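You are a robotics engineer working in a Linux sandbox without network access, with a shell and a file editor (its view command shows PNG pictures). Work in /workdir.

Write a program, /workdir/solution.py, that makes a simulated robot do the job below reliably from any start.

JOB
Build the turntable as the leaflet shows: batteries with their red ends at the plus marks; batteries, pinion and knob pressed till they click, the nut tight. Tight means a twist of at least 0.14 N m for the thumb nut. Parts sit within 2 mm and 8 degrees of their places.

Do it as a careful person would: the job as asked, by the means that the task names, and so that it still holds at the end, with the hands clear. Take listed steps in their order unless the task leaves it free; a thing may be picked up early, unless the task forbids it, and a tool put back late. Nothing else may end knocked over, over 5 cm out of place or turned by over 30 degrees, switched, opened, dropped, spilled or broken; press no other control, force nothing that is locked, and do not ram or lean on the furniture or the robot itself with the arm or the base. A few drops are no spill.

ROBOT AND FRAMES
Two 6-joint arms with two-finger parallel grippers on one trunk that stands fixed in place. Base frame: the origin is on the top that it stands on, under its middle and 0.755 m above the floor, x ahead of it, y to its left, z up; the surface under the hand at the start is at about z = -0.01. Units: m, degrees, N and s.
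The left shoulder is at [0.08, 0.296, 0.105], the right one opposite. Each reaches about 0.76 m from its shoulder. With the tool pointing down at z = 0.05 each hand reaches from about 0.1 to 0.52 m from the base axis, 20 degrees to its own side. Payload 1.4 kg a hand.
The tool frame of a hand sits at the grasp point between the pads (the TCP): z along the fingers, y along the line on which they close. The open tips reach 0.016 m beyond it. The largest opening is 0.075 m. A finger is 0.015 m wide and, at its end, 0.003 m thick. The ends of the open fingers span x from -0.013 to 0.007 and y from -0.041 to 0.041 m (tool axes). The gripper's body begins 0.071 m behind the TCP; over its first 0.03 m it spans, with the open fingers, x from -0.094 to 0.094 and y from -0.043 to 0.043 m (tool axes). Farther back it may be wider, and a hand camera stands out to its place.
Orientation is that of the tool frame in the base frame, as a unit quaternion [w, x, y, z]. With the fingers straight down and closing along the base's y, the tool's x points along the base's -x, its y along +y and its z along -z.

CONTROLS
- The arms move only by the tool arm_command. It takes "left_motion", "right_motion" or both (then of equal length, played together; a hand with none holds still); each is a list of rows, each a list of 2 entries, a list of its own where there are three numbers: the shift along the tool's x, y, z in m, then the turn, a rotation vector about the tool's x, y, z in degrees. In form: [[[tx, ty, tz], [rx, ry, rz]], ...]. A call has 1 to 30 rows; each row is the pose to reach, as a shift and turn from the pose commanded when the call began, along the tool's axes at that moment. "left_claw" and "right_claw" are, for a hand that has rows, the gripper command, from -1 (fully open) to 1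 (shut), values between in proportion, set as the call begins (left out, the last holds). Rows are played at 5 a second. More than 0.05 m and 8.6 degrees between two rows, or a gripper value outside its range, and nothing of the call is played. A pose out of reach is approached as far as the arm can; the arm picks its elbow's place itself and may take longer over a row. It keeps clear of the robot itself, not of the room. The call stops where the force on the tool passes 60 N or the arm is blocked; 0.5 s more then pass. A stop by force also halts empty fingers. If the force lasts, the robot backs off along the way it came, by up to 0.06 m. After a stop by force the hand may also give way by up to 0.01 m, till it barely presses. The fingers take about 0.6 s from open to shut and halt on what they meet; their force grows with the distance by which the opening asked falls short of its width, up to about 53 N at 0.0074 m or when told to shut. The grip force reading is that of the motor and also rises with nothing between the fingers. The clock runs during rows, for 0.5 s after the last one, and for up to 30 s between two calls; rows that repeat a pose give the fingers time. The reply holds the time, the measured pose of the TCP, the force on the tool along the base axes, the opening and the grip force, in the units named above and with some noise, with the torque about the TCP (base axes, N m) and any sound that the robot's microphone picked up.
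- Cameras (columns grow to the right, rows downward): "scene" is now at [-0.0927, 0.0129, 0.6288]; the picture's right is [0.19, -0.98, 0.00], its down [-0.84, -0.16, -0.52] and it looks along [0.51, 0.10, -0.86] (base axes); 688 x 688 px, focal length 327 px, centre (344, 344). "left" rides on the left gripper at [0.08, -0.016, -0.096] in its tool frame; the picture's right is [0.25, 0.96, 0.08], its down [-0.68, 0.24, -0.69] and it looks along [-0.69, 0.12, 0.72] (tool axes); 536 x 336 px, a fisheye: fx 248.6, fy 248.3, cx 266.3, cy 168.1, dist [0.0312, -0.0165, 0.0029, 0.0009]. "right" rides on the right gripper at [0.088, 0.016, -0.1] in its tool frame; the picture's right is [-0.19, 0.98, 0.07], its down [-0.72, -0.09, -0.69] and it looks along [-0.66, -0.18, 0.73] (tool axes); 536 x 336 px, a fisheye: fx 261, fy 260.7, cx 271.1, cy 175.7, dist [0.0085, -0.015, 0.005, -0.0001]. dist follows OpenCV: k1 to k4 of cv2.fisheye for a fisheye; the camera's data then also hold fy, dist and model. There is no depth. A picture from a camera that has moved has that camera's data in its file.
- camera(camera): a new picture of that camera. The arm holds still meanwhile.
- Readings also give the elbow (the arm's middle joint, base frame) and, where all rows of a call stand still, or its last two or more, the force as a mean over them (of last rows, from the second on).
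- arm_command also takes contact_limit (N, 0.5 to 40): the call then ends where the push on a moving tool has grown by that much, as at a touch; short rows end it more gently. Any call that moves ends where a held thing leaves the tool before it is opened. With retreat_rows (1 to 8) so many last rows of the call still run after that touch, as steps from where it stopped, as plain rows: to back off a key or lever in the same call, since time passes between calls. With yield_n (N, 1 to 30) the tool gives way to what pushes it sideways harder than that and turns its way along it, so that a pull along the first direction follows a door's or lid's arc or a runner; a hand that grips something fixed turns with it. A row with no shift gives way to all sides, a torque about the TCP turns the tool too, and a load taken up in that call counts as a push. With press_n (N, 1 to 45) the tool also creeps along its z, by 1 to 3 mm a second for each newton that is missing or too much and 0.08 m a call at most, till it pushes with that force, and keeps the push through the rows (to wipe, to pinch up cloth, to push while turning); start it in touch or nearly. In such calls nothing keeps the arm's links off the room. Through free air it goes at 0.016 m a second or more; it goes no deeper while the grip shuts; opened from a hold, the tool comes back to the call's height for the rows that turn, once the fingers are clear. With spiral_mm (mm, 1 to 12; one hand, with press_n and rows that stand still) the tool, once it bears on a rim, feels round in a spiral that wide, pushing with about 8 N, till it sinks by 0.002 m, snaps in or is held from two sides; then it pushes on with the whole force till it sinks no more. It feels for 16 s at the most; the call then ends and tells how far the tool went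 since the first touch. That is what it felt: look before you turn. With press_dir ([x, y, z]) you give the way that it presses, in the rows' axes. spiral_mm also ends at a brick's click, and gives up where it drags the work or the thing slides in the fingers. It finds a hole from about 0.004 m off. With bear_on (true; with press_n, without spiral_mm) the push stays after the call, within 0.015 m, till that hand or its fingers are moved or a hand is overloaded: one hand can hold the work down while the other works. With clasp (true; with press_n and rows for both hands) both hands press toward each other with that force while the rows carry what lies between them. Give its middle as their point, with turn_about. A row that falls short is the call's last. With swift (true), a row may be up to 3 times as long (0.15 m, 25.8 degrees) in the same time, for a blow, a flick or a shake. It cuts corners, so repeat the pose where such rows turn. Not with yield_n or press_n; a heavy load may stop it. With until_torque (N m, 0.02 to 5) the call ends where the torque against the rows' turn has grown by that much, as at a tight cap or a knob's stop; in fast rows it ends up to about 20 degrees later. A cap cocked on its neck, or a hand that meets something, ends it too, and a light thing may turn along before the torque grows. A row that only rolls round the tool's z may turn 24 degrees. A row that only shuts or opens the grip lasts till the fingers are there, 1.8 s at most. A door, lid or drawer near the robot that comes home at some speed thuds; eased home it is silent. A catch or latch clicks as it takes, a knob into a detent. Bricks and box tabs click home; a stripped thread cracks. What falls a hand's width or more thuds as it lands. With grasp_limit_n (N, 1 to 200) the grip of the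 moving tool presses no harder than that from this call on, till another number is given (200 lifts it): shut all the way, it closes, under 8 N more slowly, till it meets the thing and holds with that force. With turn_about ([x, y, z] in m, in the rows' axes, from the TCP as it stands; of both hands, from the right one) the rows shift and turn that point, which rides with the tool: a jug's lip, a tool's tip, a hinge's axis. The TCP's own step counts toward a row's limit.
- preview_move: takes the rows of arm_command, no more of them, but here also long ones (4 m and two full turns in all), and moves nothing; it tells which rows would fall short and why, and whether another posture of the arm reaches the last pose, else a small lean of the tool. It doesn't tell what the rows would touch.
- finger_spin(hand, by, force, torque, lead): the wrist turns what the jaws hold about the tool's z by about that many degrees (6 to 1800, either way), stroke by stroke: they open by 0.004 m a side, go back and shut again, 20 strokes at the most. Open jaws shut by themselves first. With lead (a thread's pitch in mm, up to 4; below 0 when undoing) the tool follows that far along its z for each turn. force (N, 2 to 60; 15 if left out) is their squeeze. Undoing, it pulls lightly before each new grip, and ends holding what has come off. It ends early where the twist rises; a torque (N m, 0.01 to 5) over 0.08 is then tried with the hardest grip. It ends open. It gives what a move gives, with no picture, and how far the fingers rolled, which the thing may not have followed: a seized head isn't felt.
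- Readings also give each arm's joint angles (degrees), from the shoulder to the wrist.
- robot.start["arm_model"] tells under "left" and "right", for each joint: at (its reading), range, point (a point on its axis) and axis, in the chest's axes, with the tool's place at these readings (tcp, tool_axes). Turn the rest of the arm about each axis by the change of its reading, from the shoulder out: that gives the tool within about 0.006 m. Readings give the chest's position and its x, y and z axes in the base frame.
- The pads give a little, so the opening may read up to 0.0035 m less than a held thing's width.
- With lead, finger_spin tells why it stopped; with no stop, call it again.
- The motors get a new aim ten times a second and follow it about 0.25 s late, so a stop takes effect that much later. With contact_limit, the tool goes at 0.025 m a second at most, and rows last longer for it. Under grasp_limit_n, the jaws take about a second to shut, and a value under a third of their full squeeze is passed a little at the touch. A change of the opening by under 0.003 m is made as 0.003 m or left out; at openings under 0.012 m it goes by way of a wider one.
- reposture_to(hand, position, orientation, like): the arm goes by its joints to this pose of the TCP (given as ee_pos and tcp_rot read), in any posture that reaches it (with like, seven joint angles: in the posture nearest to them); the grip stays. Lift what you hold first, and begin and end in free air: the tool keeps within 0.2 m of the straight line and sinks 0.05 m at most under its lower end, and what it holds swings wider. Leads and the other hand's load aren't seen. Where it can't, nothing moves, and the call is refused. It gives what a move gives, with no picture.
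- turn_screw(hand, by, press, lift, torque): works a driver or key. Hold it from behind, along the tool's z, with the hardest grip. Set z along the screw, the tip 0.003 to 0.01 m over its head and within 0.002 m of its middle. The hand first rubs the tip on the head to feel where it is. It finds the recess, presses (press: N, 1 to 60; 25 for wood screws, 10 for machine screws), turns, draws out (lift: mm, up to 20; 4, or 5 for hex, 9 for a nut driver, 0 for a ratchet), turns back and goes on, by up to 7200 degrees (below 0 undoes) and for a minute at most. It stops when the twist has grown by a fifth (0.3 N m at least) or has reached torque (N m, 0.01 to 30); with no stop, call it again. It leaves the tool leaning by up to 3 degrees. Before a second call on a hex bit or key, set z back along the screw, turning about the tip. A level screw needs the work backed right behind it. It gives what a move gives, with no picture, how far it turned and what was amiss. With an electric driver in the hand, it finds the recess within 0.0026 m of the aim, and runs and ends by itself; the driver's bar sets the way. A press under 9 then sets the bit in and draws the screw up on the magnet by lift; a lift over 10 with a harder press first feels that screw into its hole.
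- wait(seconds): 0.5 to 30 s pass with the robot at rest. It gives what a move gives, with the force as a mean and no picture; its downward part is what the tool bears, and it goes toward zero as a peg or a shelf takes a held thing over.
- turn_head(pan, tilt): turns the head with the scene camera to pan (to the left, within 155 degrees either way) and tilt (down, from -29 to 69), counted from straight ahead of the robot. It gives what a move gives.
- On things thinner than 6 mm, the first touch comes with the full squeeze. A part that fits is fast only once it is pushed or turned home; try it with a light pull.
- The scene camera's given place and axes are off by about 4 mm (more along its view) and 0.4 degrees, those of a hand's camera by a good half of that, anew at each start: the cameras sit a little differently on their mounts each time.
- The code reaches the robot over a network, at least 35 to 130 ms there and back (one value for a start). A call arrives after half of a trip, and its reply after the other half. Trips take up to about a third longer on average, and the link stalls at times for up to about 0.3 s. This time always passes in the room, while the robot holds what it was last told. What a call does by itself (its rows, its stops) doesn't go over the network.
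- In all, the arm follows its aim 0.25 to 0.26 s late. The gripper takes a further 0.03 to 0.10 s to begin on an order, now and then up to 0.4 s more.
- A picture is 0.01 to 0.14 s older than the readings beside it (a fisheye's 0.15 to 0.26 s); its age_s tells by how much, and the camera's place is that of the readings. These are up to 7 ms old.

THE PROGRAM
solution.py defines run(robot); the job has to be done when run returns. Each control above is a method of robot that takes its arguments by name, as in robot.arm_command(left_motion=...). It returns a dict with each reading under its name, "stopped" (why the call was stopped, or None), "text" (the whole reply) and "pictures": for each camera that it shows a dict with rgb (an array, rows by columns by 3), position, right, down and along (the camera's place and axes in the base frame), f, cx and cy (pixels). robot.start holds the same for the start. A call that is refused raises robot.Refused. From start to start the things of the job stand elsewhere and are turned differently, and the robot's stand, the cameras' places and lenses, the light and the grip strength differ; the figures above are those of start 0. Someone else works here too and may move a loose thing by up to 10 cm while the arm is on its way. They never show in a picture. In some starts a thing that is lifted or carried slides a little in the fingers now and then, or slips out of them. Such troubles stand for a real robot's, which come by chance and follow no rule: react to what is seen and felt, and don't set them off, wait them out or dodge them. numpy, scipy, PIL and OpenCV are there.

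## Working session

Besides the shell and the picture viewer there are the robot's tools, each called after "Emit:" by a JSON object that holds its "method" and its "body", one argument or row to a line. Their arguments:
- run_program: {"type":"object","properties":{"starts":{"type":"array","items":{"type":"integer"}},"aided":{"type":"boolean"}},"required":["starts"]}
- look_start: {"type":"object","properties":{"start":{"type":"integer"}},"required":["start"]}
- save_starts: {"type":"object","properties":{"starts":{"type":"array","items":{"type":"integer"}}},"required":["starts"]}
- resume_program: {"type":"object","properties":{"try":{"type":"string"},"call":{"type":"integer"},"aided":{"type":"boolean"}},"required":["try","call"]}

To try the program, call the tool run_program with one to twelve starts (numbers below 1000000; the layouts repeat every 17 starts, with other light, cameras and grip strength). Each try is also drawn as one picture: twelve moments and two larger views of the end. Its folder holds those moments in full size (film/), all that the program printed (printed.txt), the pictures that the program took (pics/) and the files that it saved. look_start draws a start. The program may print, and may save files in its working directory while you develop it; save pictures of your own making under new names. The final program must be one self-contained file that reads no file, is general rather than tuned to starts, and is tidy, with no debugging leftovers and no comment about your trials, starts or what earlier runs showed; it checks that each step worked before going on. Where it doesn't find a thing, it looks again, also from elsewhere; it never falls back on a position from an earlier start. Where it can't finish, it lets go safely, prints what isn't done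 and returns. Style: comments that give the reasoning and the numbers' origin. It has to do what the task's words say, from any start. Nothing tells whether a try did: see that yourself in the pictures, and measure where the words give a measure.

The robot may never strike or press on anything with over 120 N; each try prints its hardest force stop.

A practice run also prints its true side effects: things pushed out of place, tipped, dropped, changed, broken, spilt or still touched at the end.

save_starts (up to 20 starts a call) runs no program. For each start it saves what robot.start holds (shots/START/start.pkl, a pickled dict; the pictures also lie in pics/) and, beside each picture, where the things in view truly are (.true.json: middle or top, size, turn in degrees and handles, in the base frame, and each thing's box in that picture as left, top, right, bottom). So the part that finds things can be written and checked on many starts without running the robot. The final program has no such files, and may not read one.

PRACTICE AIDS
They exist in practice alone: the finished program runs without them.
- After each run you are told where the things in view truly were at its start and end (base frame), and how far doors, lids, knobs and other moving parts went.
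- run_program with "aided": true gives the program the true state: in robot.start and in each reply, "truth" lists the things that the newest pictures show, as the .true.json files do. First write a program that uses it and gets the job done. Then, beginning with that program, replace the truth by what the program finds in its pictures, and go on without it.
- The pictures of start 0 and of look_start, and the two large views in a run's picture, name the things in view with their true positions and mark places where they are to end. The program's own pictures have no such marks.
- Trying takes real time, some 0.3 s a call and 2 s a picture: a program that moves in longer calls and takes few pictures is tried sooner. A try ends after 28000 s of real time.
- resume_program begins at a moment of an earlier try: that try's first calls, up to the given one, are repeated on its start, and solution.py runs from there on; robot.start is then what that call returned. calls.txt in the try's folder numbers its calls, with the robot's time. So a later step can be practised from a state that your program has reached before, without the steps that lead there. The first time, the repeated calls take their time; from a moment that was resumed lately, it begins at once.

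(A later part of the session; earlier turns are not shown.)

```bash
cd /workdir && cat src/90_assemble.py src/95_run.py
```

```text
# ----------------------------------------------------------------------------
# Building parts in.
# ----------------------------------------------------------------------------

# Friction leaves the tool up to 2 mm off its command, depending on the way it came. Coming the
# same way each time makes that error the same, so it can be taken out. Rows: mm up and sideways.
STROKE = ((10, 0), (16, 0), (17, 4), (14, 2), (11, 0), (8, 0), (5, 0), (2.5, 0), (0, 0), (0, 0))
AIMS = np.mgrid[-4:4.1:0.25, -4:4.1:0.25].transpose(1, 2, 0)  # mm round where a seat is seen
PITCH = 1 * MM  # of the spindle's thread
TIGHT = 0.3  # N m: the 0.14 that is asked for, and twice the wrist's friction on top


def see_housing(room, picture, slide=0):
    """Corrects the housing's pose, if the picture shows it well enough. Returns whether it does."""
    doubt = spread(15, 3, 0.5, 5) if slide else spread(2, 2, 0.4, 0.4)
    before = room.housing.pose
    room.housing.pose = placed(turn(z=heading(before[:3, 0])), before[:3, 3])
    fit = sight(room, room.housing, picture, doubt, slide)
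    seen = fit.support > 0.55 and fit.count > 40
    log('housing', difference(before, fit.pose), round(fit.support, 2), fit.count)
    room.place(room.housing, fit.pose if seen else before)
    return seen


class Fitting:
    """The work on one part, from when it is held over the housing till it sits."""

    def __init__(self, arm, seat):
        self.arm, self.seat, self.room, self.part = arm, seat, arm.room, arm.held
        poses = self.room.housing.pose @ seat.pose @ spins_of(None, seat.pose)
        if seat.kind is PLATTER:
            # Its square hole has to meet the red gear's square.
            gear, = (part for part in self.room.parts if part.kind is RED_GEAR)
            poses = placed(gear.pose, poses[0, :3, 3]) @ spins_of(RED_GEAR, gear.pose)
        # The nut is brought with the wrist turned back, ready to run it on.
        pose = best_release(arm, poses, SPARE_AT_SEAT, seat.headroom,
                            lambda tool: (seat.kind is NUT) * ((arm.links.joints(tool)[5] - 90) / 50) ** 2)
        self.target = placed(inverse(self.room.housing.pose) @ pose, seat.pose[:3, 3])

    def tool_at(self, height):
        """The tool's pose when the part's foot is this high (mm) in the housing, right over its seat."""
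        return (self.room.housing.pose @ shift(z=(height - self.seat.place[2]) * MM) @ self.target
                @ inverse(self.arm.grip))

    def offset(self, height):
        """How far (mm) the part's foot is from that place, along the base's axes."""
        place = apply(self.room.housing.pose, np.r_[self.seat.place[:2], height] * MM)
        return (apply(self.part.pose, self.seat.foot) - place) / MM

    def measure(self):
        """Sees the part and the housing in one picture, so that the arm's errors drop out."""
        picture = self.arm.look()
        see_housing(self.room, picture)
        see_load(self.arm, picture)
        return picture

    def arrive(self):
        """Comes in higher than the spindle, and makes sure that the housing is still there."""
        height = max(95, self.seat.approach + 22)
        self.arm.travel(self.arm.links.raised(self.tool_at(self.seat.approach), height - self.seat.approach))
        picture = self.arm.look()
        see_load(self.arm, picture)
        if not (see_housing(self.room, picture) or see_housing(self.room, picture, slide=30)):
            raise Missing(self.room.housing)
        self.arm.settle(self.arm.links.raised(self.tool_at(self.seat.approach), height - self.seat.approach), 3)

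    def stroke(self, move):
        end = shift(*move * MM) @ self.arm.pose
        sideways = unit(np.cross(UP, end[:3, 3] - self.arm.links.base))
        self.arm.play([shift(*(up * UP + aside * sideways) * MM) @ end for up, aside in STROKE])

    def enter(self, entry):
        """Pecks lightly at the likeliest places, till the part sinks below this height."""
        arm, depth = self.arm, min(4, (entry - self.seat.place[2]) / 2)
        arm.settle(self.tool_at(entry + 17), 1.2)
        self.stroke(-self.offset(entry + 4))
        self.measure()
        log('PECK hover', self.offset(entry))
        aim, move, belief = np.zeros(2), -self.offset(entry - 2), 1 / (1 + length(AIMS) ** 2) ** 2
        for _ in range(20):
            self.stroke(move)
            lag = arm.sink(self.offset(entry - depth - 1)[2], 1.7)
            sight_line = unit(self.part.middle - self.measure().eye)
            height = self.offset(entry)[2]
            log('PECK', aim, self.offset(entry), round(lag, 1), arm.force); truth_of(self.room, self.part)
            if height < -depth or arm.clicked:
                return arm.lift(lag) if lag > 1 else None
            if lag >= 1.7:
                # It rests on the rim, whose height is known: that tells how far from the camera it is.
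                self.part.pose = shift(*np.clip(-height, -2, 2) * MM * sight_line / sight_line[2]) @ self.part.pose
                arm.grip = arm.first_grip = inverse(arm.pose) @ self.part.pose
                belief *= 1 - 0.7 * np.exp(-2 * length(AIMS - self.offset(entry)[:2]) ** 2)
            last, aim = aim, AIMS.reshape(-1, 2)[cv2.GaussianBlur(belief, (0, 0), 2).argmax()]
            # Landings scatter by a millimetre, so only part of each miss is made good.
            move = np.r_[aim - last + 0.6 * (last - self.offset(entry)[:2]), lag]
        raise Trouble(f"the {self.part.kind.name} doesn't find its seat")

    def wiggle(self, twist):
        """Goes once round a small circle, twisting to and fro, to get the part past a step or teeth."""
        start, foot = self.arm.pose, apply(self.part.pose, self.seat.foot)
        self.arm.play([shift(*3 * MM * point) @ about(foot, turn(z=twist * point[1])) @ start
                       for point in np.tile(circle(8), (2, 1))] + [start] * 2)

    def lower(self):
        """Lets the part slide down to its seat, and presses it home."""
        arm, seat = self.arm, self.seat
        height = seat.place[2]
        for _ in range(3):
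            lag = arm.sink(self.offset(height - 4)[2], 3, lambda: -0.5 * self.offset(height)[:2])
            self.measure()
            log('LOWER', self.offset(height), round(lag, 1), arm.force); truth_of(self.room, self.part)
            if seat.clicks or self.offset(height)[2] < 2.5:
                break
            self.wiggle(8)
        arm.lift(lag)
        if seat.clicks or seat.kind in (MOTOR, POST):
            arm.press(apply(arm.grip, seat.foot), 15, 70 if seat.clicks else 10)
            log('PRESS', arm.clicked)
        if seat.clicks and not arm.clicked:
            raise Trouble(f"the {seat.kind.name} doesn't click")

    def check(self):
        """Looks whether the part, let go of, sits where it should."""
        room, part, picture = self.room, self.part, self.arm.look()
        see_housing(room, picture)
        part.pose = room.housing.pose @ self.target
        fit = sight(room, part, picture, part.spread(0.5, 5, 2, 3), slide=10)
        part.pose = fit.pose
        log('SEAT', part.kind.name, self.offset(self.seat.place[2]), difference(room.housing.pose @ self.target, fit.pose)[3:], round(fit.support, 2), fit.count); truth_of(room, part); show('seat', room, part, fit.pose, picture)
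        if fit.support < 0.35:
            raise Missing(part)
        if self.offset(self.seat.place[2])[2] > 2.5:
            raise Trouble(f"the {part.kind.name} sits too high")
        part.seat = self.target @ turn(z=difference(room.housing.pose @ self.target, fit.pose)[5])
        room.place(room.housing, room.housing.pose)

    def turn_nut(self, angle):
        """Turns the held nut clockwise. The light grip slips before the thread could strip.
        Returns whether the nut has come to bear."""
        arm, start, centre = self.arm, self.arm.pose, self.room.housing.pose[:3, 3]
        arm.set_fingers(0, rows=4, grasp_limit_n=15)
        rows = [about(centre, turn(z=-step)) @ shift(z=-PITCH * step / 360) @ start for step in steps(0, angle, 8)[1:]]
        return bool(arm.play(rows, until_torque=0.12)["stopped"])

    def tighten(self):
        """Twists the nut in small steps with the hardest grip. Returns whether it is tight."""
        arm, centre = self.arm, self.room.housing.pose[:3, 3]
        arm.set_fingers(0, rows=3, grasp_limit_n=200)
        twists = [0]
        while len(twists) < 16 and min(twists[-2:]) < TIGHT:
            # The last step is repeated in place, so that one noisy reading doesn't end it.
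            arm.play([about(centre, turn(z=-0.7 * (twists[-1] < TIGHT))) @ arm.pose] * 3)
            twists.append(arm.moment[2])
        log('TIGHT', twists)
        return min(twists[-2:]) >= TIGHT

    def screw_down(self):
        arm, links = self.arm, self.arm.links

        def hold(yaw):
            # Fingertips 7 mm above the nut's seat hold it well from the thread's top to its end.
            return placed(turn(z=yaw) @ DOWN, apply(self.room.housing.pose, (self.seat.place + 23 * UP) * MM))

        space = Space(arm)
        yaws = [links.yaw(hold(yaw)) for yaw in range(0, 360, 6) if space.cost(hold(yaw), 40) < 3]
        arm.sink(3, 2)
        for _ in range(24):
            # 12 degrees are kept for tightening, and a call has 30 rows.
            bears = self.turn_nut(np.clip(links.yaw(arm.pose) - min(yaws) - 12, 8, 240))
            log('NUT', min(yaws), max(yaws), bears, arm.moment)
            if bears and self.tighten():
                return
            arm.held = None
            arm.set_fingers(40, grasp_limit_n=200)
            arm.follow([hold(yaw) for yaw in np.linspace(links.yaw(arm.pose), max(yaws), 34)])
            see_housing(self.room, arm.look()); truth_of(self.room, self.part)
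            arm.settle(hold(max(yaws)), 1)
        raise Trouble("the nut doesn't get tight")

    def build_in(self):
        self.arrive()
        self.arm.clicked = False
        for entry in sorted({self.seat.approach, self.seat.entry}, reverse=True):
            self.enter(entry)
        if self.seat.kind is NUT:
            self.screw_down()
        else:
            self.lower()
        self.arm.held = self.part
        let_go(self.arm, SPARE_AT_SEAT)
        self.check()


# ----------------------------------------------------------------------------
# The job.
# ----------------------------------------------------------------------------

# Parts of plain colours are looked for first, so that the dull ones aren't mistaken for them.
KIT = (RED_GEAR, BLUE_GEAR, YELLOW_GEAR, *[BATTERY] * 3, *[POST] * 4, KNOB, NUT, MOTOR, PINION)


class Job:
    def __init__(self, robot):
        self.room = Room()
        self.arms = left, right = [Arm(robot, side, self.room) for side in ("left", "right")]
        left.other, right.other = right, left
        self.seats = leaflet_steps((1, 1, 1))  # those still to fill
        self.lost = []

    def prepare(self):
        room, arms = self.room, self.arms
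        pictures = get_bearings(room, arms)
        arms.sort(key=lambda arm: length(arm.links.base - room.housing.middle))
        pictures += survey(room, arms)
        plus_sides = find_plus_sides(room, pictures)
        room.housing.kind = Kind("housing", housing_solids(plus_sides), square=True)
        self.seats = leaflet_steps(plus_sides)
        for kind in KIT:
            find(room, arms, kind, pictures)

    def free_hands(self):
        """After trouble: draws the hands back, and puts down what they still hold."""
        for arm in self.arms:
            if arm.pose[2, 3] < 0.125:
                arm.lift(40)
            if arm.held:
                arm.set_fingers(0, rows=3, grasp_limit_n=200)
                if arm.holds(arm.held.kind):
                    put_down(arm, stopovers(self.room, self.arms, arm.held))
                else:
                    self.lost.append(arm.held)
                    arm.held = None

    def carry(self, seat):
        """Brings a part one leg nearer to its seat. Returns whether it sits."""
        leg = next_leg(self.room, self.arms, seat)
        pick_up(leg.arm, leg.part, leg.tool)
        if leg.stop is None:
            Fitting(leg.arm, seat).build_in()
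        else:
            put_down(leg.arm, [leg.stop])
        return leg.stop is None

    def fill(self, seat):
        troubled = False
        for _ in range(12):
            try:
                if troubled:
                    self.free_hands()
                while self.lost:
                    find_again(self.room, self.arms, self.lost.pop())
                troubled = False
                checkpoint(seat.kind.name, self)
                if self.carry(seat):
                    return
            except Trouble as trouble:
                print(f"Trying again, as {trouble}.")
                log('TROUBLE', trouble); on_trouble()
                troubled = True
                if isinstance(trouble, Missing):
                    self.lost.append(trouble.part)
        raise Trouble(f"the {seat.kind.name} doesn't get into its place")

    def build(self):
        while self.seats:
            self.fill(self.seats[0])
            seat = self.seats.pop(0)
            if seat.kind is PLATTER:
                # From now on it hides most of the housing, so its edges have to stand in.
                housing = self.room.housing
                housing.kind = Kind("housing", housing.kind.solids + platter_solids(seat.place[2]), square=True)
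                self.room.parts = [part for part in self.room.parts if part.kind is not PLATTER]


def run(robot):
    job = Job(robot)
    try:
        job.prepare()
        job.build()
        print("The turntable is built.")
    except Trouble as trouble:
        print(f"Stopped, as {trouble}. Not built in:", ", ".join(seat.kind.name for seat in job.seats))
        with contextlib.suppress(Trouble):
            job.free_hands()
    for arm in job.arms:
        with contextlib.suppress(Trouble):
            arm.park()
```

```bash
cd /workdir && cat src/30_picture.py src/40_linkage.py src/50_room.py
```

```text
# ----------------------------------------------------------------------------
# Pictures, and fitting a solid model to the edges in them.
# ----------------------------------------------------------------------------

def likeness(colours, wanted, hue_spread=0.3, shade_spread=0.6):
    """From 1 for the same colour down to 0. The spreads are those of the colours' logarithms."""
    ratio = np.log((np.maximum(colours, 0) + 0.06) / (np.float32(wanted) + 0.06))
    shade = ratio @ np.full(3, 1 / 3, np.float32)
    return np.exp(-(shade / shade_spread) ** 2 - (length(ratio) ** 2 - 3 * shade ** 2) / hue_spread ** 2)


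class Picture:
    """A hand camera's picture with its lens, the camera's pose and the hand's (solids, pose)."""

    def __init__(self, data, pose, gains, hand):
        self.pose, self.eye, self.hand = pose, pose[:3, 3], hand
        self.smooth = cv2.GaussianBlur(np.float32(data["rgb"] * (gains / 255)), (0, 0), 0.7)
        self.focal = np.array([data["f"], data["fy"]])
        self.centre = np.array([data["cx"], data["cy"]])
        self.dist = np.r_[np.asarray(data["dist"])[::-1], 1.0]
        self.size = np.array(self.smooth.shape[1::-1])

    def pixels(self, points):
        points = (points - self.eye) @ self.pose[:3, :3]
        off_axis = np.maximum(length(points[..., :2]), 1e-12)
        angle = np.arctan2(off_axis, points[..., 2])
        scale = angle * np.polyval(self.dist, angle * angle) / off_axis
        return points[..., :2] * scale[..., None] * self.focal + self.centre

    def rays(self, pixels):
        flat = (pixels - self.centre) / self.focal
        angle = radius = np.maximum(length(flat), 1e-12)
        for _ in range(5):
            angle = radius / np.polyval(self.dist, angle * angle)
        rays = np.concatenate([flat * (np.sin(angle) / radius)[..., None], np.cos(angle)[..., None]], -1)
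        return rays @ self.pose[:3, :3].T

    def shows(self, pixels, margin=4):
        """Whether pixels lie in the frame and in the lens's image circle (radius 275 px)."""
        return (((pixels > margin) & (pixels < self.size - 1 - margin)).all(-1)
                & (length(pixels - self.centre) < 265 - margin))

    def clear(self):
        """An image that is 1 where the room shows, and 0 on and near the fingers."""
        pixels = np.mgrid[2:self.size[0]:4, 2:self.size[1]:4].T
        depth, _ = cast_rays([self.hand], self.eye, self.rays(pixels).reshape(-1, 3))
        clear = np.isinf(depth).reshape(pixels.shape[:2]) & self.shows(pixels, 0)
        return cv2.resize(cv2.erode(np.float32(clear), None, borderValue=0), self.size)

    def standing_out(self):
        """An image that is near 1 where the colour differs from that of its surroundings."""
        small = np.uint8(255 * self.smooth[2::4, 2::4].clip(0, 1))
        return 1 - likeness(self.smooth, cv2.resize(cv2.medianBlur(small, 25), self.size) / np.float32(255), 0.2, 0.35)

    def roundness(self, radius):
        """An image that is high where edges run round a pixel at about this radius (px), whatever the colours."""
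        down, right = np.gradient(np.log(self.smooth + 0.1), axis=(0, 1))
        # Doubled angles make an edge the same whichever of its sides is the brighter.
        edges = ((right + 1j * down) ** 2).sum(-1)
        edges /= abs(edges) + 0.02 ** 2
        y, x = np.mgrid[:2 * int(1.5 * radius) + 1, :2 * int(1.5 * radius) + 1] - int(1.5 * radius)
        ring = np.exp(-(6 * np.hypot(x, y) / radius - 6) ** 2 + 2j * np.arctan2(y, x))
        score = (cv2.filter2D(edges.real, -1, ring.real) + cv2.filter2D(edges.imag, -1, ring.imag)) / abs(ring).sum()
        return cv2.dilate(score.clip(0) ** 2, np.ones((7, 7)))

    def sample(self, pixels, image=None):
        """The image at a two-dimensional array of pixels."""
        return cv2.remap(self.smooth if image is None else image, pixels.astype(np.float32), None,
                         cv2.INTER_CUBIC, borderMode=cv2.BORDER_REPLICATE)

    def colours_at(self, points):
        return self.sample(self.pixels(points)[None])[0]

    def sees(self, points):
        """Whether points lie in the frame, clear of the fingers."""
        return self.sample(self.pixels(points)[None], self.clear)[0] > 0.5


class Outline:
    """The visible edges of a body in a picture, with the colours expected on either side."""

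    def __init__(self, picture, solids, pose, others=(), step_px=3.0):
        self.picture = picture
        eye = apply(inverse(pose), picture.eye)
        spacing = step_px * length(eye) / picture.focal[0]
        parts = [(*solid.outline(eye, spacing), i) for i, solid in enumerate(solids) if solid.outlined]
        points, tangents = (np.vstack([part[k] for part in parts]) for k in (0, 1))
        owners = np.concatenate([np.full(len(part[0]), part[2]) for part in parts])
        pixels = picture.pixels(apply(pose, points))
        along = picture.pixels(apply(pose, points + 0.1 * MM * tangents)) - pixels
        normals = unit(along)[:, ::-1] * [1, -1]
        keep = picture.shows(pixels)
        points, pixels, normals, owners = points[keep], pixels[keep], normals[keep], owners[keep]

        # Rays just beside the edge tell whether it is hidden. Rays 2.2 px off tell
        # whether another edge lies so near that the blur would merge the two.
        offsets = np.array([-2.2, -0.2, 0.2, 2.2])
        rays = picture.rays(pixels + offsets[:, None, None] * normals)
        depth, colours = cast_rays([(solids, pose), *others], picture.eye, rays.reshape(-1, 3))
        depth, colours = depth.reshape(4, -1), colours.reshape(4, -1, 3)
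        behind = np.minimum(depth[1], depth[2]) - length(apply(pose, points) - picture.eye)
        known = np.nan_to_num(colours, nan=5.0)
        changes = np.diff(known, axis=0)
        sizes = np.minimum(length(changes), 0.7)
        alike = (changes * changes[1]).sum(-1) > 0
        clutter = (sizes * np.where(alike, 2.0, 0.7))[[0, 2]].max(0)
        keep = (behind > -3 * MM) & (sizes[1] > 0.15) & (clutter < sizes[1])
        self.points, self.pixels, self.normals = points[keep], pixels[keep], normals[keep]
        self.owners = owners[keep]
        self.before, self.after = colours[1, keep], colours[2, keep]

    def strengths(self, reach):
        """How strongly the colour changes as expected, every half pixel along each normal."""
        offsets = np.arange(-reach - 2, reach + 2.25, 0.5)
        strip = self.picture.sample(self.pixels[:, None] + offsets[:, None] * self.normals[:, None])
        # Where the model doesn't know the background, the picture supplies it.
        before = np.where(np.isnan(self.before[:, None]), strip[:, :-8], self.before[:, None])
        after = np.where(np.isnan(self.after[:, None]), strip[:, 8:], self.after[:, None])
        slope = strip[:, 5:-3] - strip[:, 3:-5]
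        agreement = (unit(slope) * unit(after - before)).sum(-1)
        return offsets[4:-4], length(slope) * np.clip(0.5 + agreement, 0, 1)

    def matches(self, reach):
        """The three strongest edges across each point: their offsets in px and strengths."""
        offsets, strength = self.strengths(reach)
        left, middle, right = strength[:, :-2], strength[:, 1:-1], strength[:, 2:]
        peaks = np.where((middle > left) & (middle >= right), middle, 0)
        fine = offsets[1:-1] + 0.25 * (right - left) / np.maximum(2 * middle - left - right, 1e-6)
        best = np.argsort(-peaks, axis=1)[:, :3]
        return np.take_along_axis(fine, best, 1), np.take_along_axis(peaks, best, 1)

    def best_slide(self, reach, blur):
        """The shift, within reach px, that lays the outline on the strongest edges."""
        pixels = self.pixels.round().astype(int)
        low, high = pixels.min(0), pixels.max(0)
        crop = self.picture.sample(np.mgrid[low[0] - reach:high[0] + reach + 1, low[1] - reach:high[1] + reach + 1].T)
        down, right = np.gradient(cv2.GaussianBlur(crop, (0, 0), blur) * blur, axis=(0, 1))
        score = np.zeros((2 * reach + 1, 2 * reach + 1))
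        for (u, v), normal, change in zip(pixels - low, self.normals, self.after - self.before):
            window = np.s_[v:v + 2 * reach + 1, u:u + 2 * reach + 1]
            slope = normal[0] * right[window] + normal[1] * down[window]
            score += np.tanh((length(slope) if np.isnan(change[0]) else slope @ change) / 0.08)
        return np.array(np.unravel_index(score.argmax(), score.shape))[::-1] - reach

    def moves(self, pose):
        """How far each point lies along its normal when the body has this pose (px)."""
        return ((self.picture.pixels(apply(pose, self.points)) - self.pixels) * self.normals).sum(1)

    def jacobian(self, pose):
        here = self.moves(pose)
        return np.array([(self.moves(nudged(pose, 0.01 * axis)) - here) / 0.01 for axis in np.eye(6)]).T


class Fit:
    """A body's pose, fitted to the edges of one picture.

    doubt is the covariance of a pose (mm and degrees, as in nudged). support is
    the share of the outline's points that lie on an edge, and count their number.
    """

    def __init__(self, picture, solids, guess, doubt, others=(), reaches=(8, 4, 2.5), start=None):
        self.pose = guess if start is None else start
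        self.support, self.count, self.doubt = 0.0, 0, doubt
        prior = np.linalg.inv(doubt)
        for reach in reaches:
            outline = Outline(picture, solids, self.pose, others)
            if len(outline.points) < 8:
                self.support = 0.0
                return
            found, strength = outline.matches(reach)
            # Slopes under 0.015 a pixel are grain; from 0.06 on an edge counts in full.
            trust = np.clip((strength - 0.015) / 0.045, 0, 1) * strength / (strength[:, :1] + 1e-6)
            jacobian = outline.jacobian(self.pose)
            rows = np.arange(len(found))
            for scale in np.geomspace(reach / 2, max(0.5, reach / 6), 5):
                errors = found - outline.moves(self.pose)[:, None]
                likely = trust / (1 + (errors / scale) ** 2) ** 2
                error, weight = errors[rows, likely.argmax(1)], likely.max(1)
                # Neighbouring points err together, so each counts as if 2 * scale px off.
                weighted = jacobian.T * weight / (2 * scale) ** 2
                self.doubt = np.linalg.inv(weighted @ jacobian + prior)
                pull = weighted @ error + prior @ difference(self.pose, guess)
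                self.pose = nudged(self.pose, self.doubt @ pull)
            on_edge = (abs(found - outline.moves(self.pose)[:, None]) < 1.0) & (trust > 0.15)
            self.count, self.support = len(found), on_edge.any(1).mean()


def slid(picture, solids, pose, others, reach, blur=1.4):
    """A coarse fit: the pose swung about the camera till the outline meets edges."""
    outline = Outline(picture, solids, pose, others, step_px=4.0)
    if len(outline.points) < 8:
        return pose
    middle = np.median(outline.pixels, axis=0)
    before, after = picture.rays(middle), picture.rays(middle + outline.best_slide(reach, blur))
    return about(picture.eye, swing(before, after)) @ pose


# ----------------------------------------------------------------------------
# The arm's links, and the errors between its readings and where it truly is.
# ----------------------------------------------------------------------------

DOWN = turn(y=180)  # fingers straight down, closing along the base's y

# Link sizes as robot.start["arm_model"] gives them. The TCP lies 44 mm off the last axis.
UPPER_ARM = np.array([0, 0, 0.264])
FOREARM = np.array([0.245, 0, 0.060])
WRIST = np.array([0, 0, -0.074])
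HAND = np.array([0.044, 0, 0.1662])
SHOULDER = np.array([0.02, 0, 0])
STIFFNESS = np.array([80, 80, 80, 10, 10, 10])  # N m per radian, measured by pressing on the table


class Linkage:
    """Kinematics of one arm. Joint angles are counted alike for both arms: the first,
    fifth and sixth from straight ahead, the others as the robot reads them."""

    # What may be wrong: six joint zeros (degrees), the sag of four joints (degrees per N m), the
    # hand's seat (mm, degrees) and the foot's place (mm). Means and spreads are measured by camera.
    USUAL = np.r_[0, -0.9, 0, 0, 0, 0, 0.08, 0.05, 0.55, 0.1, 0, 0, -1.5, np.zeros(6)]
    SPREAD = np.r_[0.6, 0.7, 0.7, 2.2, 1.6, 2.5, 0.05, 0.07, 0.2, 0.5, 0.6, 0.6, 1.2, 0.25, 0.25, 0.25, 12, 6, 4]

    def __init__(self, side):
        self.base = np.array([0.06, 0.3 if side == "left" else -0.3, 0.105])
        self.errors = self.USUAL.copy()

    def frames(self, q):
        """Poses of the shoulder, the elbow, the wrist and the tool."""
        shoulder = shift(*self.base) @ turn(z=q[0]) @ shift(*SHOULDER)
        elbow = shoulder @ turn(y=q[1]) @ shift(*UPPER_ARM)
        wrist = elbow @ turn(y=q[2] - 90) @ shift(*FOREARM) @ turn(y=q[3] - 90)
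        tool = wrist @ shift(*WRIST) @ turn(x=q[4]) @ turn(z=q[5]) @ DOWN @ shift(*HAND)
        return shoulder, elbow, wrist, tool

    def joints(self, tool):
        """The joint angles for a tool pose; out of reach, the elbow comes out straight."""
        centre = apply(tool, -HAND) - self.base
        swivel = heading(centre)
        back = turn(z=-swivel)
        m = (back @ tool @ DOWN)[:3, :3]
        pitch, roll, spin = np.degrees([np.arctan2(m[0, 2], m[2, 2]), -np.arcsin(np.clip(m[1, 2], -1, 1)),
                                        np.arctan2(m[1, 0], m[1, 1])])
        wrist = apply(back, centre) - apply(turn(y=pitch), WRIST) - SHOULDER
        a, b = length(UPPER_ARM), length(FOREARM)
        bend = np.arccos(np.clip((wrist @ wrist - a * a - b * b) / (2 * a * b), -1, 1))
        lift = np.degrees(np.arctan2(wrist[0], wrist[2]) - np.arctan2(b * np.sin(bend), a + b * np.cos(bend)))
        elbow = np.degrees(bend + np.arctan2(FOREARM[2], FOREARM[0]))
        return np.array([swivel, lift, elbow, pitch - lift - elbow + 180, roll, spin])

    def yaw(self, tool):
        """The heading of an upright hand, counted on beyond half a turn."""
        return self.joints(tool)[[0, 5]].sum()

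    def bones(self, tool):
        """Points along the arm's column, its upper arm, its forearm and its hand."""
        corners = [self.base * [1, 1, 0], *(frame[:3, 3] for frame in self.frames(self.joints(tool)))]
        return [np.linspace(a, b, 9) for a, b in zip(corners, corners[1:])]

    def upright(self, swivel, reach, height, yaw=0.0):
        """A pose with the fingers straight down, in polar coordinates round the arm's column."""
        return shift(*self.base[:2], height) @ turn(z=swivel) @ shift(reach) @ turn(z=yaw) @ DOWN

    def sweep(self, start, end, pace=1.0):
        """Poses along a straight line in joint space; at full pace 35 mm or 8 degrees apart."""
        first, last = self.joints(start), self.joints(end)
        quarters = [self.frames(q)[3] for q in np.linspace(first, last, 5)]
        moves = np.array([difference(a, b) for a, b in zip(quarters, quarters[1:])])
        count = int(4 / pace * max(length(moves[:, :3]).max() / 35, length(moves[:, 3:]).max() / 8)) + 1
        return [self.frames(q)[3] for q in np.linspace(first, last, count + 1)[1:]]

    def slips(self, q, errors):
        """By how much the true joint angles exceed the readings q."""
        shoulder, elbow, wrist, tool = self.frames(q)
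        flat = inverse(shoulder)
        elbow_x, wrist_x = (flat @ elbow)[0, 3], (flat @ wrist)[0, 3]
        hand = apply(flat @ tool, [-0.04, 0, -0.11])
        # Torques of rough weights: 12 N at the elbow, 10 N each at the wrist and the hand.
        torques = np.array([12 * elbow_x + 10 * (wrist_x + hand[0]), 10 * (wrist_x + hand[0] - 2 * elbow_x),
                            10 * (hand[0] - wrist_x), -10 * hand[1]])
        return errors[:6] + np.r_[0, errors[6:10] * torques, 0]

    def true_pose(self, reading, errors=None):
        errors = self.errors if errors is None else errors
        q = self.joints(reading)
        return shift(*errors[16:] * MM) @ nudged(self.frames(q + self.slips(q, errors))[3], errors[10:16])

    def oddity(self, errors):
        """How unusual such errors are, in standard deviations. Straight ahead of the
        shoulder, the readings are set to give the fingertips' place within about 2 mm."""
        home = placed(DOWN, self.base + [0.24, 0, -0.055])
        return np.r_[(errors - self.USUAL) / self.SPREAD, difference(home, self.true_pose(home, errors))[:3] / 2]

    def reading(self, true_pose):
        """The reading at which the tool truly has this pose."""
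        q = self.joints(shift(*-self.errors[16:] * MM) @ true_pose @ inverse(nudged(np.eye(4), self.errors[10:16])))
        return self.frames(q - self.slips(q - self.slips(q, self.errors), self.errors))[3]

    def slack(self, true_pose):
        """Degrees left to the nearest joint limit; the elbow is also kept from straightening."""
        q = self.joints(shift(*-self.errors[16:] * MM) @ true_pose) - self.errors[:6]
        return min(*(q - (-145, -60, 28, -86.5, -86, -116)), *((145, 115, 165, 86.5, 86, 116) - q))

    def raised(self, tool, height):
        """The pose this much (mm) higher. Far out, the hand has to lean outward to get there."""
        pose = shift(z=height * MM) @ tool
        axis = unit(np.cross(pose[:3, 3] - self.base, UP))
        leaning = [about(pose[:3, 3], turn(*axis * lean)) @ pose for lean in range(0, 31)]
        return next((each for each in leaning if self.slack(each) > min(2, self.slack(tool) - 1)), pose)

    def pushing(self, aim, tool, point, force):
        """The command, instead of this aim, at which a blocked tool pushes its point with this force."""
        q = self.joints(tool)
        levers = [apply(self.frames(q + 0.01 * axis)[3], point) - apply(tool, point) for axis in np.eye(6)]
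        return self.frames(self.joints(aim) + np.degrees(np.array(levers) / np.radians(0.01) @ force / STIFFNESS))[3]


# ----------------------------------------------------------------------------
# What is known of the room.
# ----------------------------------------------------------------------------

class Trouble(Exception):
    """A step didn't work."""


class Missing(Trouble):
    """A part isn't where it was last seen."""

    def __init__(self, part):
        super().__init__(f"the {part.kind.name} isn't where it was")
        self.part = part


class Part:
    """A part that has been seen."""

    def __init__(self, kind, pose):
        self.kind, self.pose = kind, pose
        self.seat = None  # its pose in the housing's frame, once it is built in

    @property
    def middle(self):
        return apply(self.pose, self.kind.middle)

    def spread(self, xy, z, tilt, spin):
        return spread(xy, z, tilt, spin, self.pose, self.kind.middle)


class Room:
    def __init__(self):
        self.board = Part(BOARD, np.eye(4))
        self.housing = None
        self.parts = [self.board, Part(FEET, np.eye(4))]  # the housing will be one of them, too

    @property
    def level(self):
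        return self.board.pose[2, 3]

    def on_board(self, points):
        """Points' x and y in the board's frame, in mm."""
        return np.moveaxis(apply(inverse(self.board.pose), points), -1, 0)[:2] / MM

    def ground(self, points):
        """The height of the board or the bare table below these points."""
        return self.level - BOARD_THICKNESS * MM * ~board_covers(*self.on_board(points))

    def is_flat_under(self, part):
        return np.ptp(self.ground(part.middle + part.kind.reach * circle(12))) == 0

    def wall_gaps(self, points):
        x, y = self.on_board(points)
        return np.minimum(BACK_WALL - x, SIDE_WALLS - abs(y)) * MM

    def is_open(self, points):
        """Whether a part can lie there: on the table, within the walls, and not under the leaflet."""
        x, y = self.on_board(points)
        return (x > TABLE_EDGE) & (self.wall_gaps(points) > 0) & ((x < LEAFLET_FOOT[0]) | (y < LEAFLET_FOOT[1]))

    def place(self, part, pose):
        part.pose = pose
        for other in self.parts:
            if other.seat is not None:
                other.pose = self.housing.pose @ other.seat

    def loose(self, kind):
        return [part for part in self.parts if part.kind is kind and part.seat is None]

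    def beside(self, part):
        """Solids and poses of the other parts, which may hide this one or stand behind it."""
        return [(other.kind.solids, other.pose) for other in self.parts if other is not part
                and length(part.middle - other.middle) < part.kind.reach + other.kind.reach + 0.05]

    def points(self, without=None):
        """Points on everything that stands on the table."""
        return np.vstack([apply(self.board.pose, LEAFLET),
                          *(apply(part.pose, part.kind.skin) for part in self.parts if part is not without)])
```

```bash
cd /workdir && cat src/55_space.py src/60_arm.py
```

```text
# ----------------------------------------------------------------------------
# How much space an arm has, and free ways for it.
# ----------------------------------------------------------------------------

CRAMPED = 8  # from about this cost on, an arm is likely to touch something
ARM_RADIUS, ELBOW_RADIUS = 0.036, 0.06
MAST = np.vstack([np.linspace(0 * UP, 0.15 * UP, 6), np.linspace(0.15 * UP, (-0.12, 0, 0.6), 12)])
# The fifth joint's motor stands far out from the wrist, on the side away from the shoulder.
WRIST_MOTOR = Block([(x, 32 * y, 32 * z - 74) for x in (0, 104) for y, z, _ in circle(12)], BLACK)
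# The gaps, as in Space.gaps, that a moving arm should keep: it trails and sags by up to a centimetre.
ROOMY = np.array([2, 0.02, 0.025, 0.018])


@functools.cache
def hand_shell(width):
    """The hand's blocks at this opening, each with the gap (m) that it should keep."""
    rail, *fingers = finger_solids(width)
    camera = Block([(x, y, z) for y in (-42, 42) for x, z in
                    ((97, -83), (113, -100), (85, -130), (-10, -130), (-10, -105))], BLACK)
    wrist = Block([(30 * x - 44, 30 * y, z) for x, y, _ in circle(10) for z in (-200, -100)], BLACK)
    # The farther from the fingertips, the less exactly the hand is steered.
    return [*zip(fingers, np.array([0, 1, 3] * 2) * MM), (rail, 4 * MM), (camera, 4 * MM), (wrist, 12 * MM)]


def short(value, enough):
    """0 while the value is enough; 1 when it is down to nothing."""
    return np.maximum(0.0, 1 - value / np.asarray(enough)) ** 2


def cheapest(options, more_cost, limit=np.inf):
    """The total cost and the best of some (cost, option), where more_cost(option) is slow to reckon."""
    best = np.inf, None
    for cost, option in sorted(options, key=lambda entry: entry[0]):
        if cost >= min(best[0], limit):
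            break
        cost += more_cost(option)
        if cost < min(best[0], limit):
            best = cost, option
    return best


def shortest_path(legs, more_cost, limit=np.inf):
    """The cost and the nodes of the best path from node 0 to node 1. legs(node) gives (cost, next
    node); more_cost(node, next node) is slow, and only reckoned for a leg that is about to be used."""
    order, done = itertools.count(), set()
    queue = [(0, next(order), True, [0])]
    while queue and queue[0][0] < limit:
        cost, _, checked, path = heapq.heappop(queue)
        if path[-1] in done:
            continue
        if not checked:
            heapq.heappush(queue, (cost + more_cost(*path[-2:]), next(order), True, path))
        elif path[-1] == 1:
            return cost, path
        else:
            done.add(path[-1])
            for more, node in legs(path[-1]):
                heapq.heappush(queue, (cost + more, next(order), False, [*path, node]))
    return np.inf, []


class Space:
    """Rates poses of one hand, with things standing as they do now and the other arm at rest."""

    def __init__(self, arm, without=None):
        self.arm, self.links, self.room = arm, arm.links, arm.room
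        points = self.room.points(without or arm.held)
        self.tall, self.tree = points[points[:, 2] > 0.06], KDTree(points)
        self.columns = np.ascontiguousarray(np.c_[points, np.ones(len(points))].T, np.float32)
        self.trunk = np.vstack([MAST, *arm.other.links.bones(arm.other.rest)])

    def hand_gap(self, tool, width):
        """The hand's least gap to things and the table, beyond what its blocks should keep."""
        shell = hand_shell(round(width))
        gaps = [apply(tool, block.corners)[:, 2].min() - self.room.level - keep for block, keep in shell if keep]
        # Only what lies within 0.04 m of the hand's bounding box is of interest.
        x, y, z = local = np.float32(inverse(tool)[:3]) @ self.columns
        local = local[:, (abs(x) < 0.15) & (abs(y) < 0.1) & (z < 0.055)].T
        return min(gaps + [block.least_distance(local, 0.04 + keep) - keep for block, keep in shell])

    def load_gap(self, kind, pose):
        """The least gap between a carried part and things, walls or the table."""
        skin = apply(pose, kind.skin[::1 + len(kind.skin) // 600])
        return min(self.tree.query(skin, distance_upper_bound=0.04)[0].min(), self.room.wall_gaps(skin).min(),
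                   skin[:, 2].min() - self.room.level)

    def arm_gaps(self, tool, width):
        """The gaps to the robot's own trunk, and from the arm's high parts to the room."""
        _, elbow, wrist, _ = self.links.frames(self.links.joints(tool))
        blocks = [(WRIST_MOTOR, wrist), *((block, tool) for block, _ in hand_shell(round(width)))]
        outermost = np.vstack([elbow[:3, 3] + ELBOW_RADIUS * circle(16),
                               *(apply(pose, block.corners) for block, pose in blocks)])
        # The other arm rests only about where it should, so it is given a wider berth.
        column, upper_arm, forearm, _ = self.links.bones(tool)
        trunk = [(np.r_[column, upper_arm], ARM_RADIUS), (self.trunk, ARM_RADIUS + 0.025)]
        return (min(length(forearm[:, None] - self.trunk).min() - ARM_RADIUS - ELBOW_RADIUS - 0.025,
                    *(block.distance(apply(inverse(pose), bones)).min() - radius
                      for block, pose in blocks for bones, radius in trunk)),
                min(WRIST_MOTOR.least_distance(apply(inverse(wrist), self.tall), 0.1),
                    self.room.wall_gaps(outermost).min()))

    def gaps(self, tool, width):
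        """Degrees left to a joint limit, the two gaps of the arm and that of the hand."""
        return np.array([self.links.slack(tool), *self.arm_gaps(tool, width), self.hand_gap(tool, width)])

    def cost(self, tool, width, enough=0.005, ask=False):
        """0 for a roomy pose, and more the more the gaps fall short. The trunk's
        model is rough, so where it alone is in the way, the robot may be asked."""
        slack = self.links.slack(tool)
        if slack < 0:
            return np.inf
        to_trunk, to_room = self.arm_gaps(tool, width)
        cost = short(slack, 6) + 2 * CRAMPED * short(to_room, 0.01 + enough)
        if cost < 4 * CRAMPED:
            cost += 4 * short(self.hand_gap(tool, width), enough)
        if ask and cost < CRAMPED / 2 and -0.022 < to_trunk < 0.004 and self.arm.reaches(tool):
            to_trunk = 0.004 + to_trunk / 10
        return cost + CRAMPED * short(to_trunk, 0.01 + enough)


def waypoints(links, ends):
    """Poses by which a hand may get round things: above and beside its two ends, and half way
    out from the shoulder, where there is room to turn the wrist."""
    poses = []
    for end in ends:
        inward = unit((links.base - end[:3, 3]) * [1, 1, 0])
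        poses += [links.raised(shift(*inward * reach) @ end, rise)
                  for reach in (0, 0.06, -0.06) for rise in (25, 50, 80, 120)]
        for other, (reach, height) in itertools.product(ends, ((0.2, 0.15), (0.26, 0.15), (0.26, 0.09))):
            poses.append(links.upright(links.joints(end)[0], reach, height, links.joints(other)[5]))
    return poses


def free_way(arm, target, width, share):
    """The rows of the shortest way to the target that keeps this share of the roomy gaps, if there is one."""
    space, links, ends = Space(arm), arm.links, [arm.pose, target]

    def gaps(pose):
        found = space.gaps(pose, width)
        if arm.held:
            found[3] = min(found[3], space.load_gap(arm.held.kind, pose @ arm.grip))
        return found / ROOMY

    at_ends = [gaps(end) for end in ends]
    if links.slack(target) < -1:
        return []

    def is_free(pose):
        # Near a cramped end it is enough that the gaps grow, to the full over 100 mm.
        needed = [there + share * length(difference(end, pose)) / 100 - 0.15 for end, there in zip(ends, at_ends)]
        return (gaps(pose) >= np.minimum(share, np.minimum(*needed))).all()

    nodes = ends + waypoints(links, ends)
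    # The arm's big joints move the hand much farther than those of the wrist.
    joints = np.array([links.joints(node) for node in nodes]) * [1, 1, 1, 0.5, 0.5, 0.3]
    to_go = length(joints - joints[1])

    def detours(a):
        return zip(length(joints - joints[a]) + to_go - to_go[a] + 3, range(len(nodes)))

    def blocked(a, b):
        return 0 if all(map(is_free, links.sweep(nodes[a], nodes[b], pace=0.4)[::-1])) else np.inf

    _, path = shortest_path(detours, blocked)
    # The repeated row keeps the arm from cutting the corner.
    return [row for a, b in zip(path, path[1:]) for row in (*links.sweep(nodes[a], nodes[b]), nodes[b])]


# ----------------------------------------------------------------------------
# One arm with its camera.
# ----------------------------------------------------------------------------

OPEN = 75  # mm


def read_pose(reply, side):
    pose = shift(*reply[side + "_ee_pos"])
    pose[:3, :3] = Rotation.from_quat(np.roll(reply[side + "_tcp_rot"], -1)).as_matrix()
    return pose


def camera_pose(data):
    pose = shift(*data["position"])
    pose[:3, :3] = Rotation.from_matrix(np.c_[data["right"], data["down"], data["along"]]).as_matrix()
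    return pose


def as_rows(moves):
    return [[(move[:3] * MM).tolist(), move[3:].tolist()] for move in np.round(moves, 2)]


class Arm:
    def __init__(self, robot, side, room):
        self.robot, self.side, self.room = robot, side, room
        self.links = Linkage(side)
        self.rest = self.lookout(40 if side == "left" else 0)
        self.other = None
        self.gains = np.ones(3)
        # The part in the fingers, its pose in the tool frame as last seen, and as it was gripped.
        self.held = self.grip = self.first_grip = None
        self.clicked = False
        self.note(robot.start)
        self.aim = self.reading  # the commanded pose, but for an unknown constant
        self.data = robot.start["pictures"].get(side) or robot.camera(camera=side)["pictures"][side]
        self.given_mount = self.mount = inverse(self.reading) @ camera_pose(self.data)

    def note(self, reply):
        self.reading = read_pose(reply, self.side)
        self.width = reply[self.side + "_gripper_width"] / MM
        self.force, self.moment = (np.array(reply[self.side + name]) for name in ("_wrist_force", "_moment"))
        if self.held:
            self.held.pose = self.pose @ self.grip
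        return reply

    @property
    def pose(self):
        """Where the tool truly is, as well as that is known."""
        return self.links.true_pose(self.reading)

    def look(self):
        self.data = self.robot.camera(camera=self.side)["pictures"][self.side]
        self.reading = camera_pose(self.data) @ inverse(self.given_mount)
        return self.develop(self.data, self.width)

    def develop(self, data, width):
        """A picture from the camera's data, with the calibration as it is now."""
        tool = self.links.true_pose(camera_pose(data) @ inverse(self.given_mount))
        return Picture(data, tool @ self.mount, self.gains, (finger_solids(width), tool))

    def send(self, moves, width=None, **options):
        """One arm_command, with rows given as steps for nudged()."""
        options[self.side + "_motion"] = as_rows(moves)
        if width is not None:
            options[self.side + "_claw"] = float(np.clip(1 - 2 * width / OPEN, -1, 1))
        expected = nudged(self.reading, moves[-1])
        try:
            reply = self.note(self.robot.arm_command(**options))
        except self.robot.Refused as refusal:
            raise Trouble(f"a move was refused: {refusal}") from None
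        self.aim = self.reading if reply["stopped"] else nudged(self.aim, moves[-1])
        self.clicked |= "snap" in reply["text"] or "click" in reply["text"]
        if reply["stopped"] and "torque grew" not in reply["stopped"]:
            raise Trouble(reply["stopped"])
        if "out of reach" in reply["text"] and length(difference(expected, self.reading)) > 15:
            raise Trouble("a pose was out of reach")
        return reply

    def play(self, poses, width=None, **options):
        """One move through these poses. Rows count from the last command, not from where the
        soft joints have come to rest, so rows taken from the reading also cancel the sag."""
        return self.send([difference(self.reading, self.links.reading(pose)) for pose in poses], width, **options)

    def reaches(self, pose):
        """Whether the robot can take this pose, and one 4 mm nearer to the arm's column, without meeting itself."""
        nearer = shift(*4 * MM * unit((self.links.base - pose[:3, 3]) * [1, 1, 0])) @ pose
        moves = [difference(self.reading, self.links.reading(each)) for each in (pose, nearer)]
        return "short" not in self.robot.preview_move(**{self.side + "_motion": as_rows(moves)})["text"]

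    def follow(self, poses, **options):
        for first in range(0, len(poses), 30):
            self.play(poses[first:first + 30], **options)

    def slide(self, target, step=0.02, **options):
        """A straight move in rows of at most this length and 6 degrees."""
        start = self.pose
        move = difference(start, target)
        count = int(max(length(move[:3]) * MM / step, length(move[3:]) / 6)) + 1
        self.follow([nudged(start, move * k / count) for k in range(1, count + 1)] + [target], **options)

    def lift(self, height):
        self.slide(self.links.raised(self.pose, height))

    def settle(self, target, within, tries=3):
        """Repeats a move till friction leaves the tool this near (mm) to its target."""
        for _ in range(tries):
            if length(difference(self.pose, target) * [1, 1, 0.6, 0.5, 0.5, 0.3]) > within:
                self.slide(target)

    def set_fingers(self, width, rows=2, **options):
        self.send(np.zeros((rows, 6)), width, **options)

    def holds(self, kind):
        """Whether the opening is that of such a part; the pads give by up to 3.5 mm."""
        return -4.5 < self.width - kind.width < 2

    # The force reading is mostly friction. How far the command has run ahead of the
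    # tool tells a touch much better: one millimetre is about one newton.

    @property
    def lead(self):
        """The command as seen from the tool."""
        return inverse(self.reading) @ self.aim

    def lag(self, free_lead):
        """How far (mm) the tool has been held up since it had this lead."""
        return ((self.reading @ free_lead)[2, 3] - self.aim[2, 3]) / MM

    def command(self, aim):
        """Moves the command itself, 10 mm a row at most."""
        move = difference(self.aim, aim)
        return self.send([*np.linspace(0, move, 2 + int(length(move) / 8))[1:], move])

    def sink(self, depth, most_lag, sideways=lambda: np.zeros(2)):
        """Goes down by this depth (mm) or till the tool is held up, and returns the lag.
        Each step also goes sideways() mm."""
        free_lead, lowest = self.lead, self.pose[2, 3] - depth * MM
        while self.lag(free_lead) < most_lag and self.pose[2, 3] > lowest:
            self.play([shift(*sideways() * MM, -2.5 * MM) @ self.pose] * 2)
            if self.lag(free_lead) < 0.6:
                free_lead = self.lead
        return self.lag(free_lead)

    def press(self, point, least, most):
        """Pushes a point of the tool frame down with the least force, and ever harder till it has clicked."""
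        start, tool = self.aim, self.reading
        for force in np.arange(5, most + 1, 5):
            self.command(self.links.pushing(start, tool, point, -force * UP))
            # The robot halts at 60 N.
            if (self.clicked and force >= least) or length(self.force) > 52:
                break
        # What has clicked sits about 2 mm deeper, and mustn't be pulled out again.
        self.command(shift(z=-2 * MM * self.clicked) @ start)

    def lookout(self, swivel, yaw=0):
        """A high pose near the arm's own foot, where it meets nothing even in an unknown room."""
        return self.links.upright(swivel, 0.2, 0.15, yaw)

    def park(self):
        if length(difference(self.pose, self.rest)) > 25:
            self.fly(self.rest)

    def travel(self, target, width=None):
        self.other.park()
        self.fly(target, width)

    def fly(self, target, width=None):
        """A move through the air that keeps clear of things."""
        for share in (1, 0.5, 0.2):
            way = free_way(self, target, max(self.width, width or 0), share)
            log('way', share, len(way or []))
            if way:
                return self.follow(way, width=width)
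        raise Trouble("there is no free way for the hand")
```

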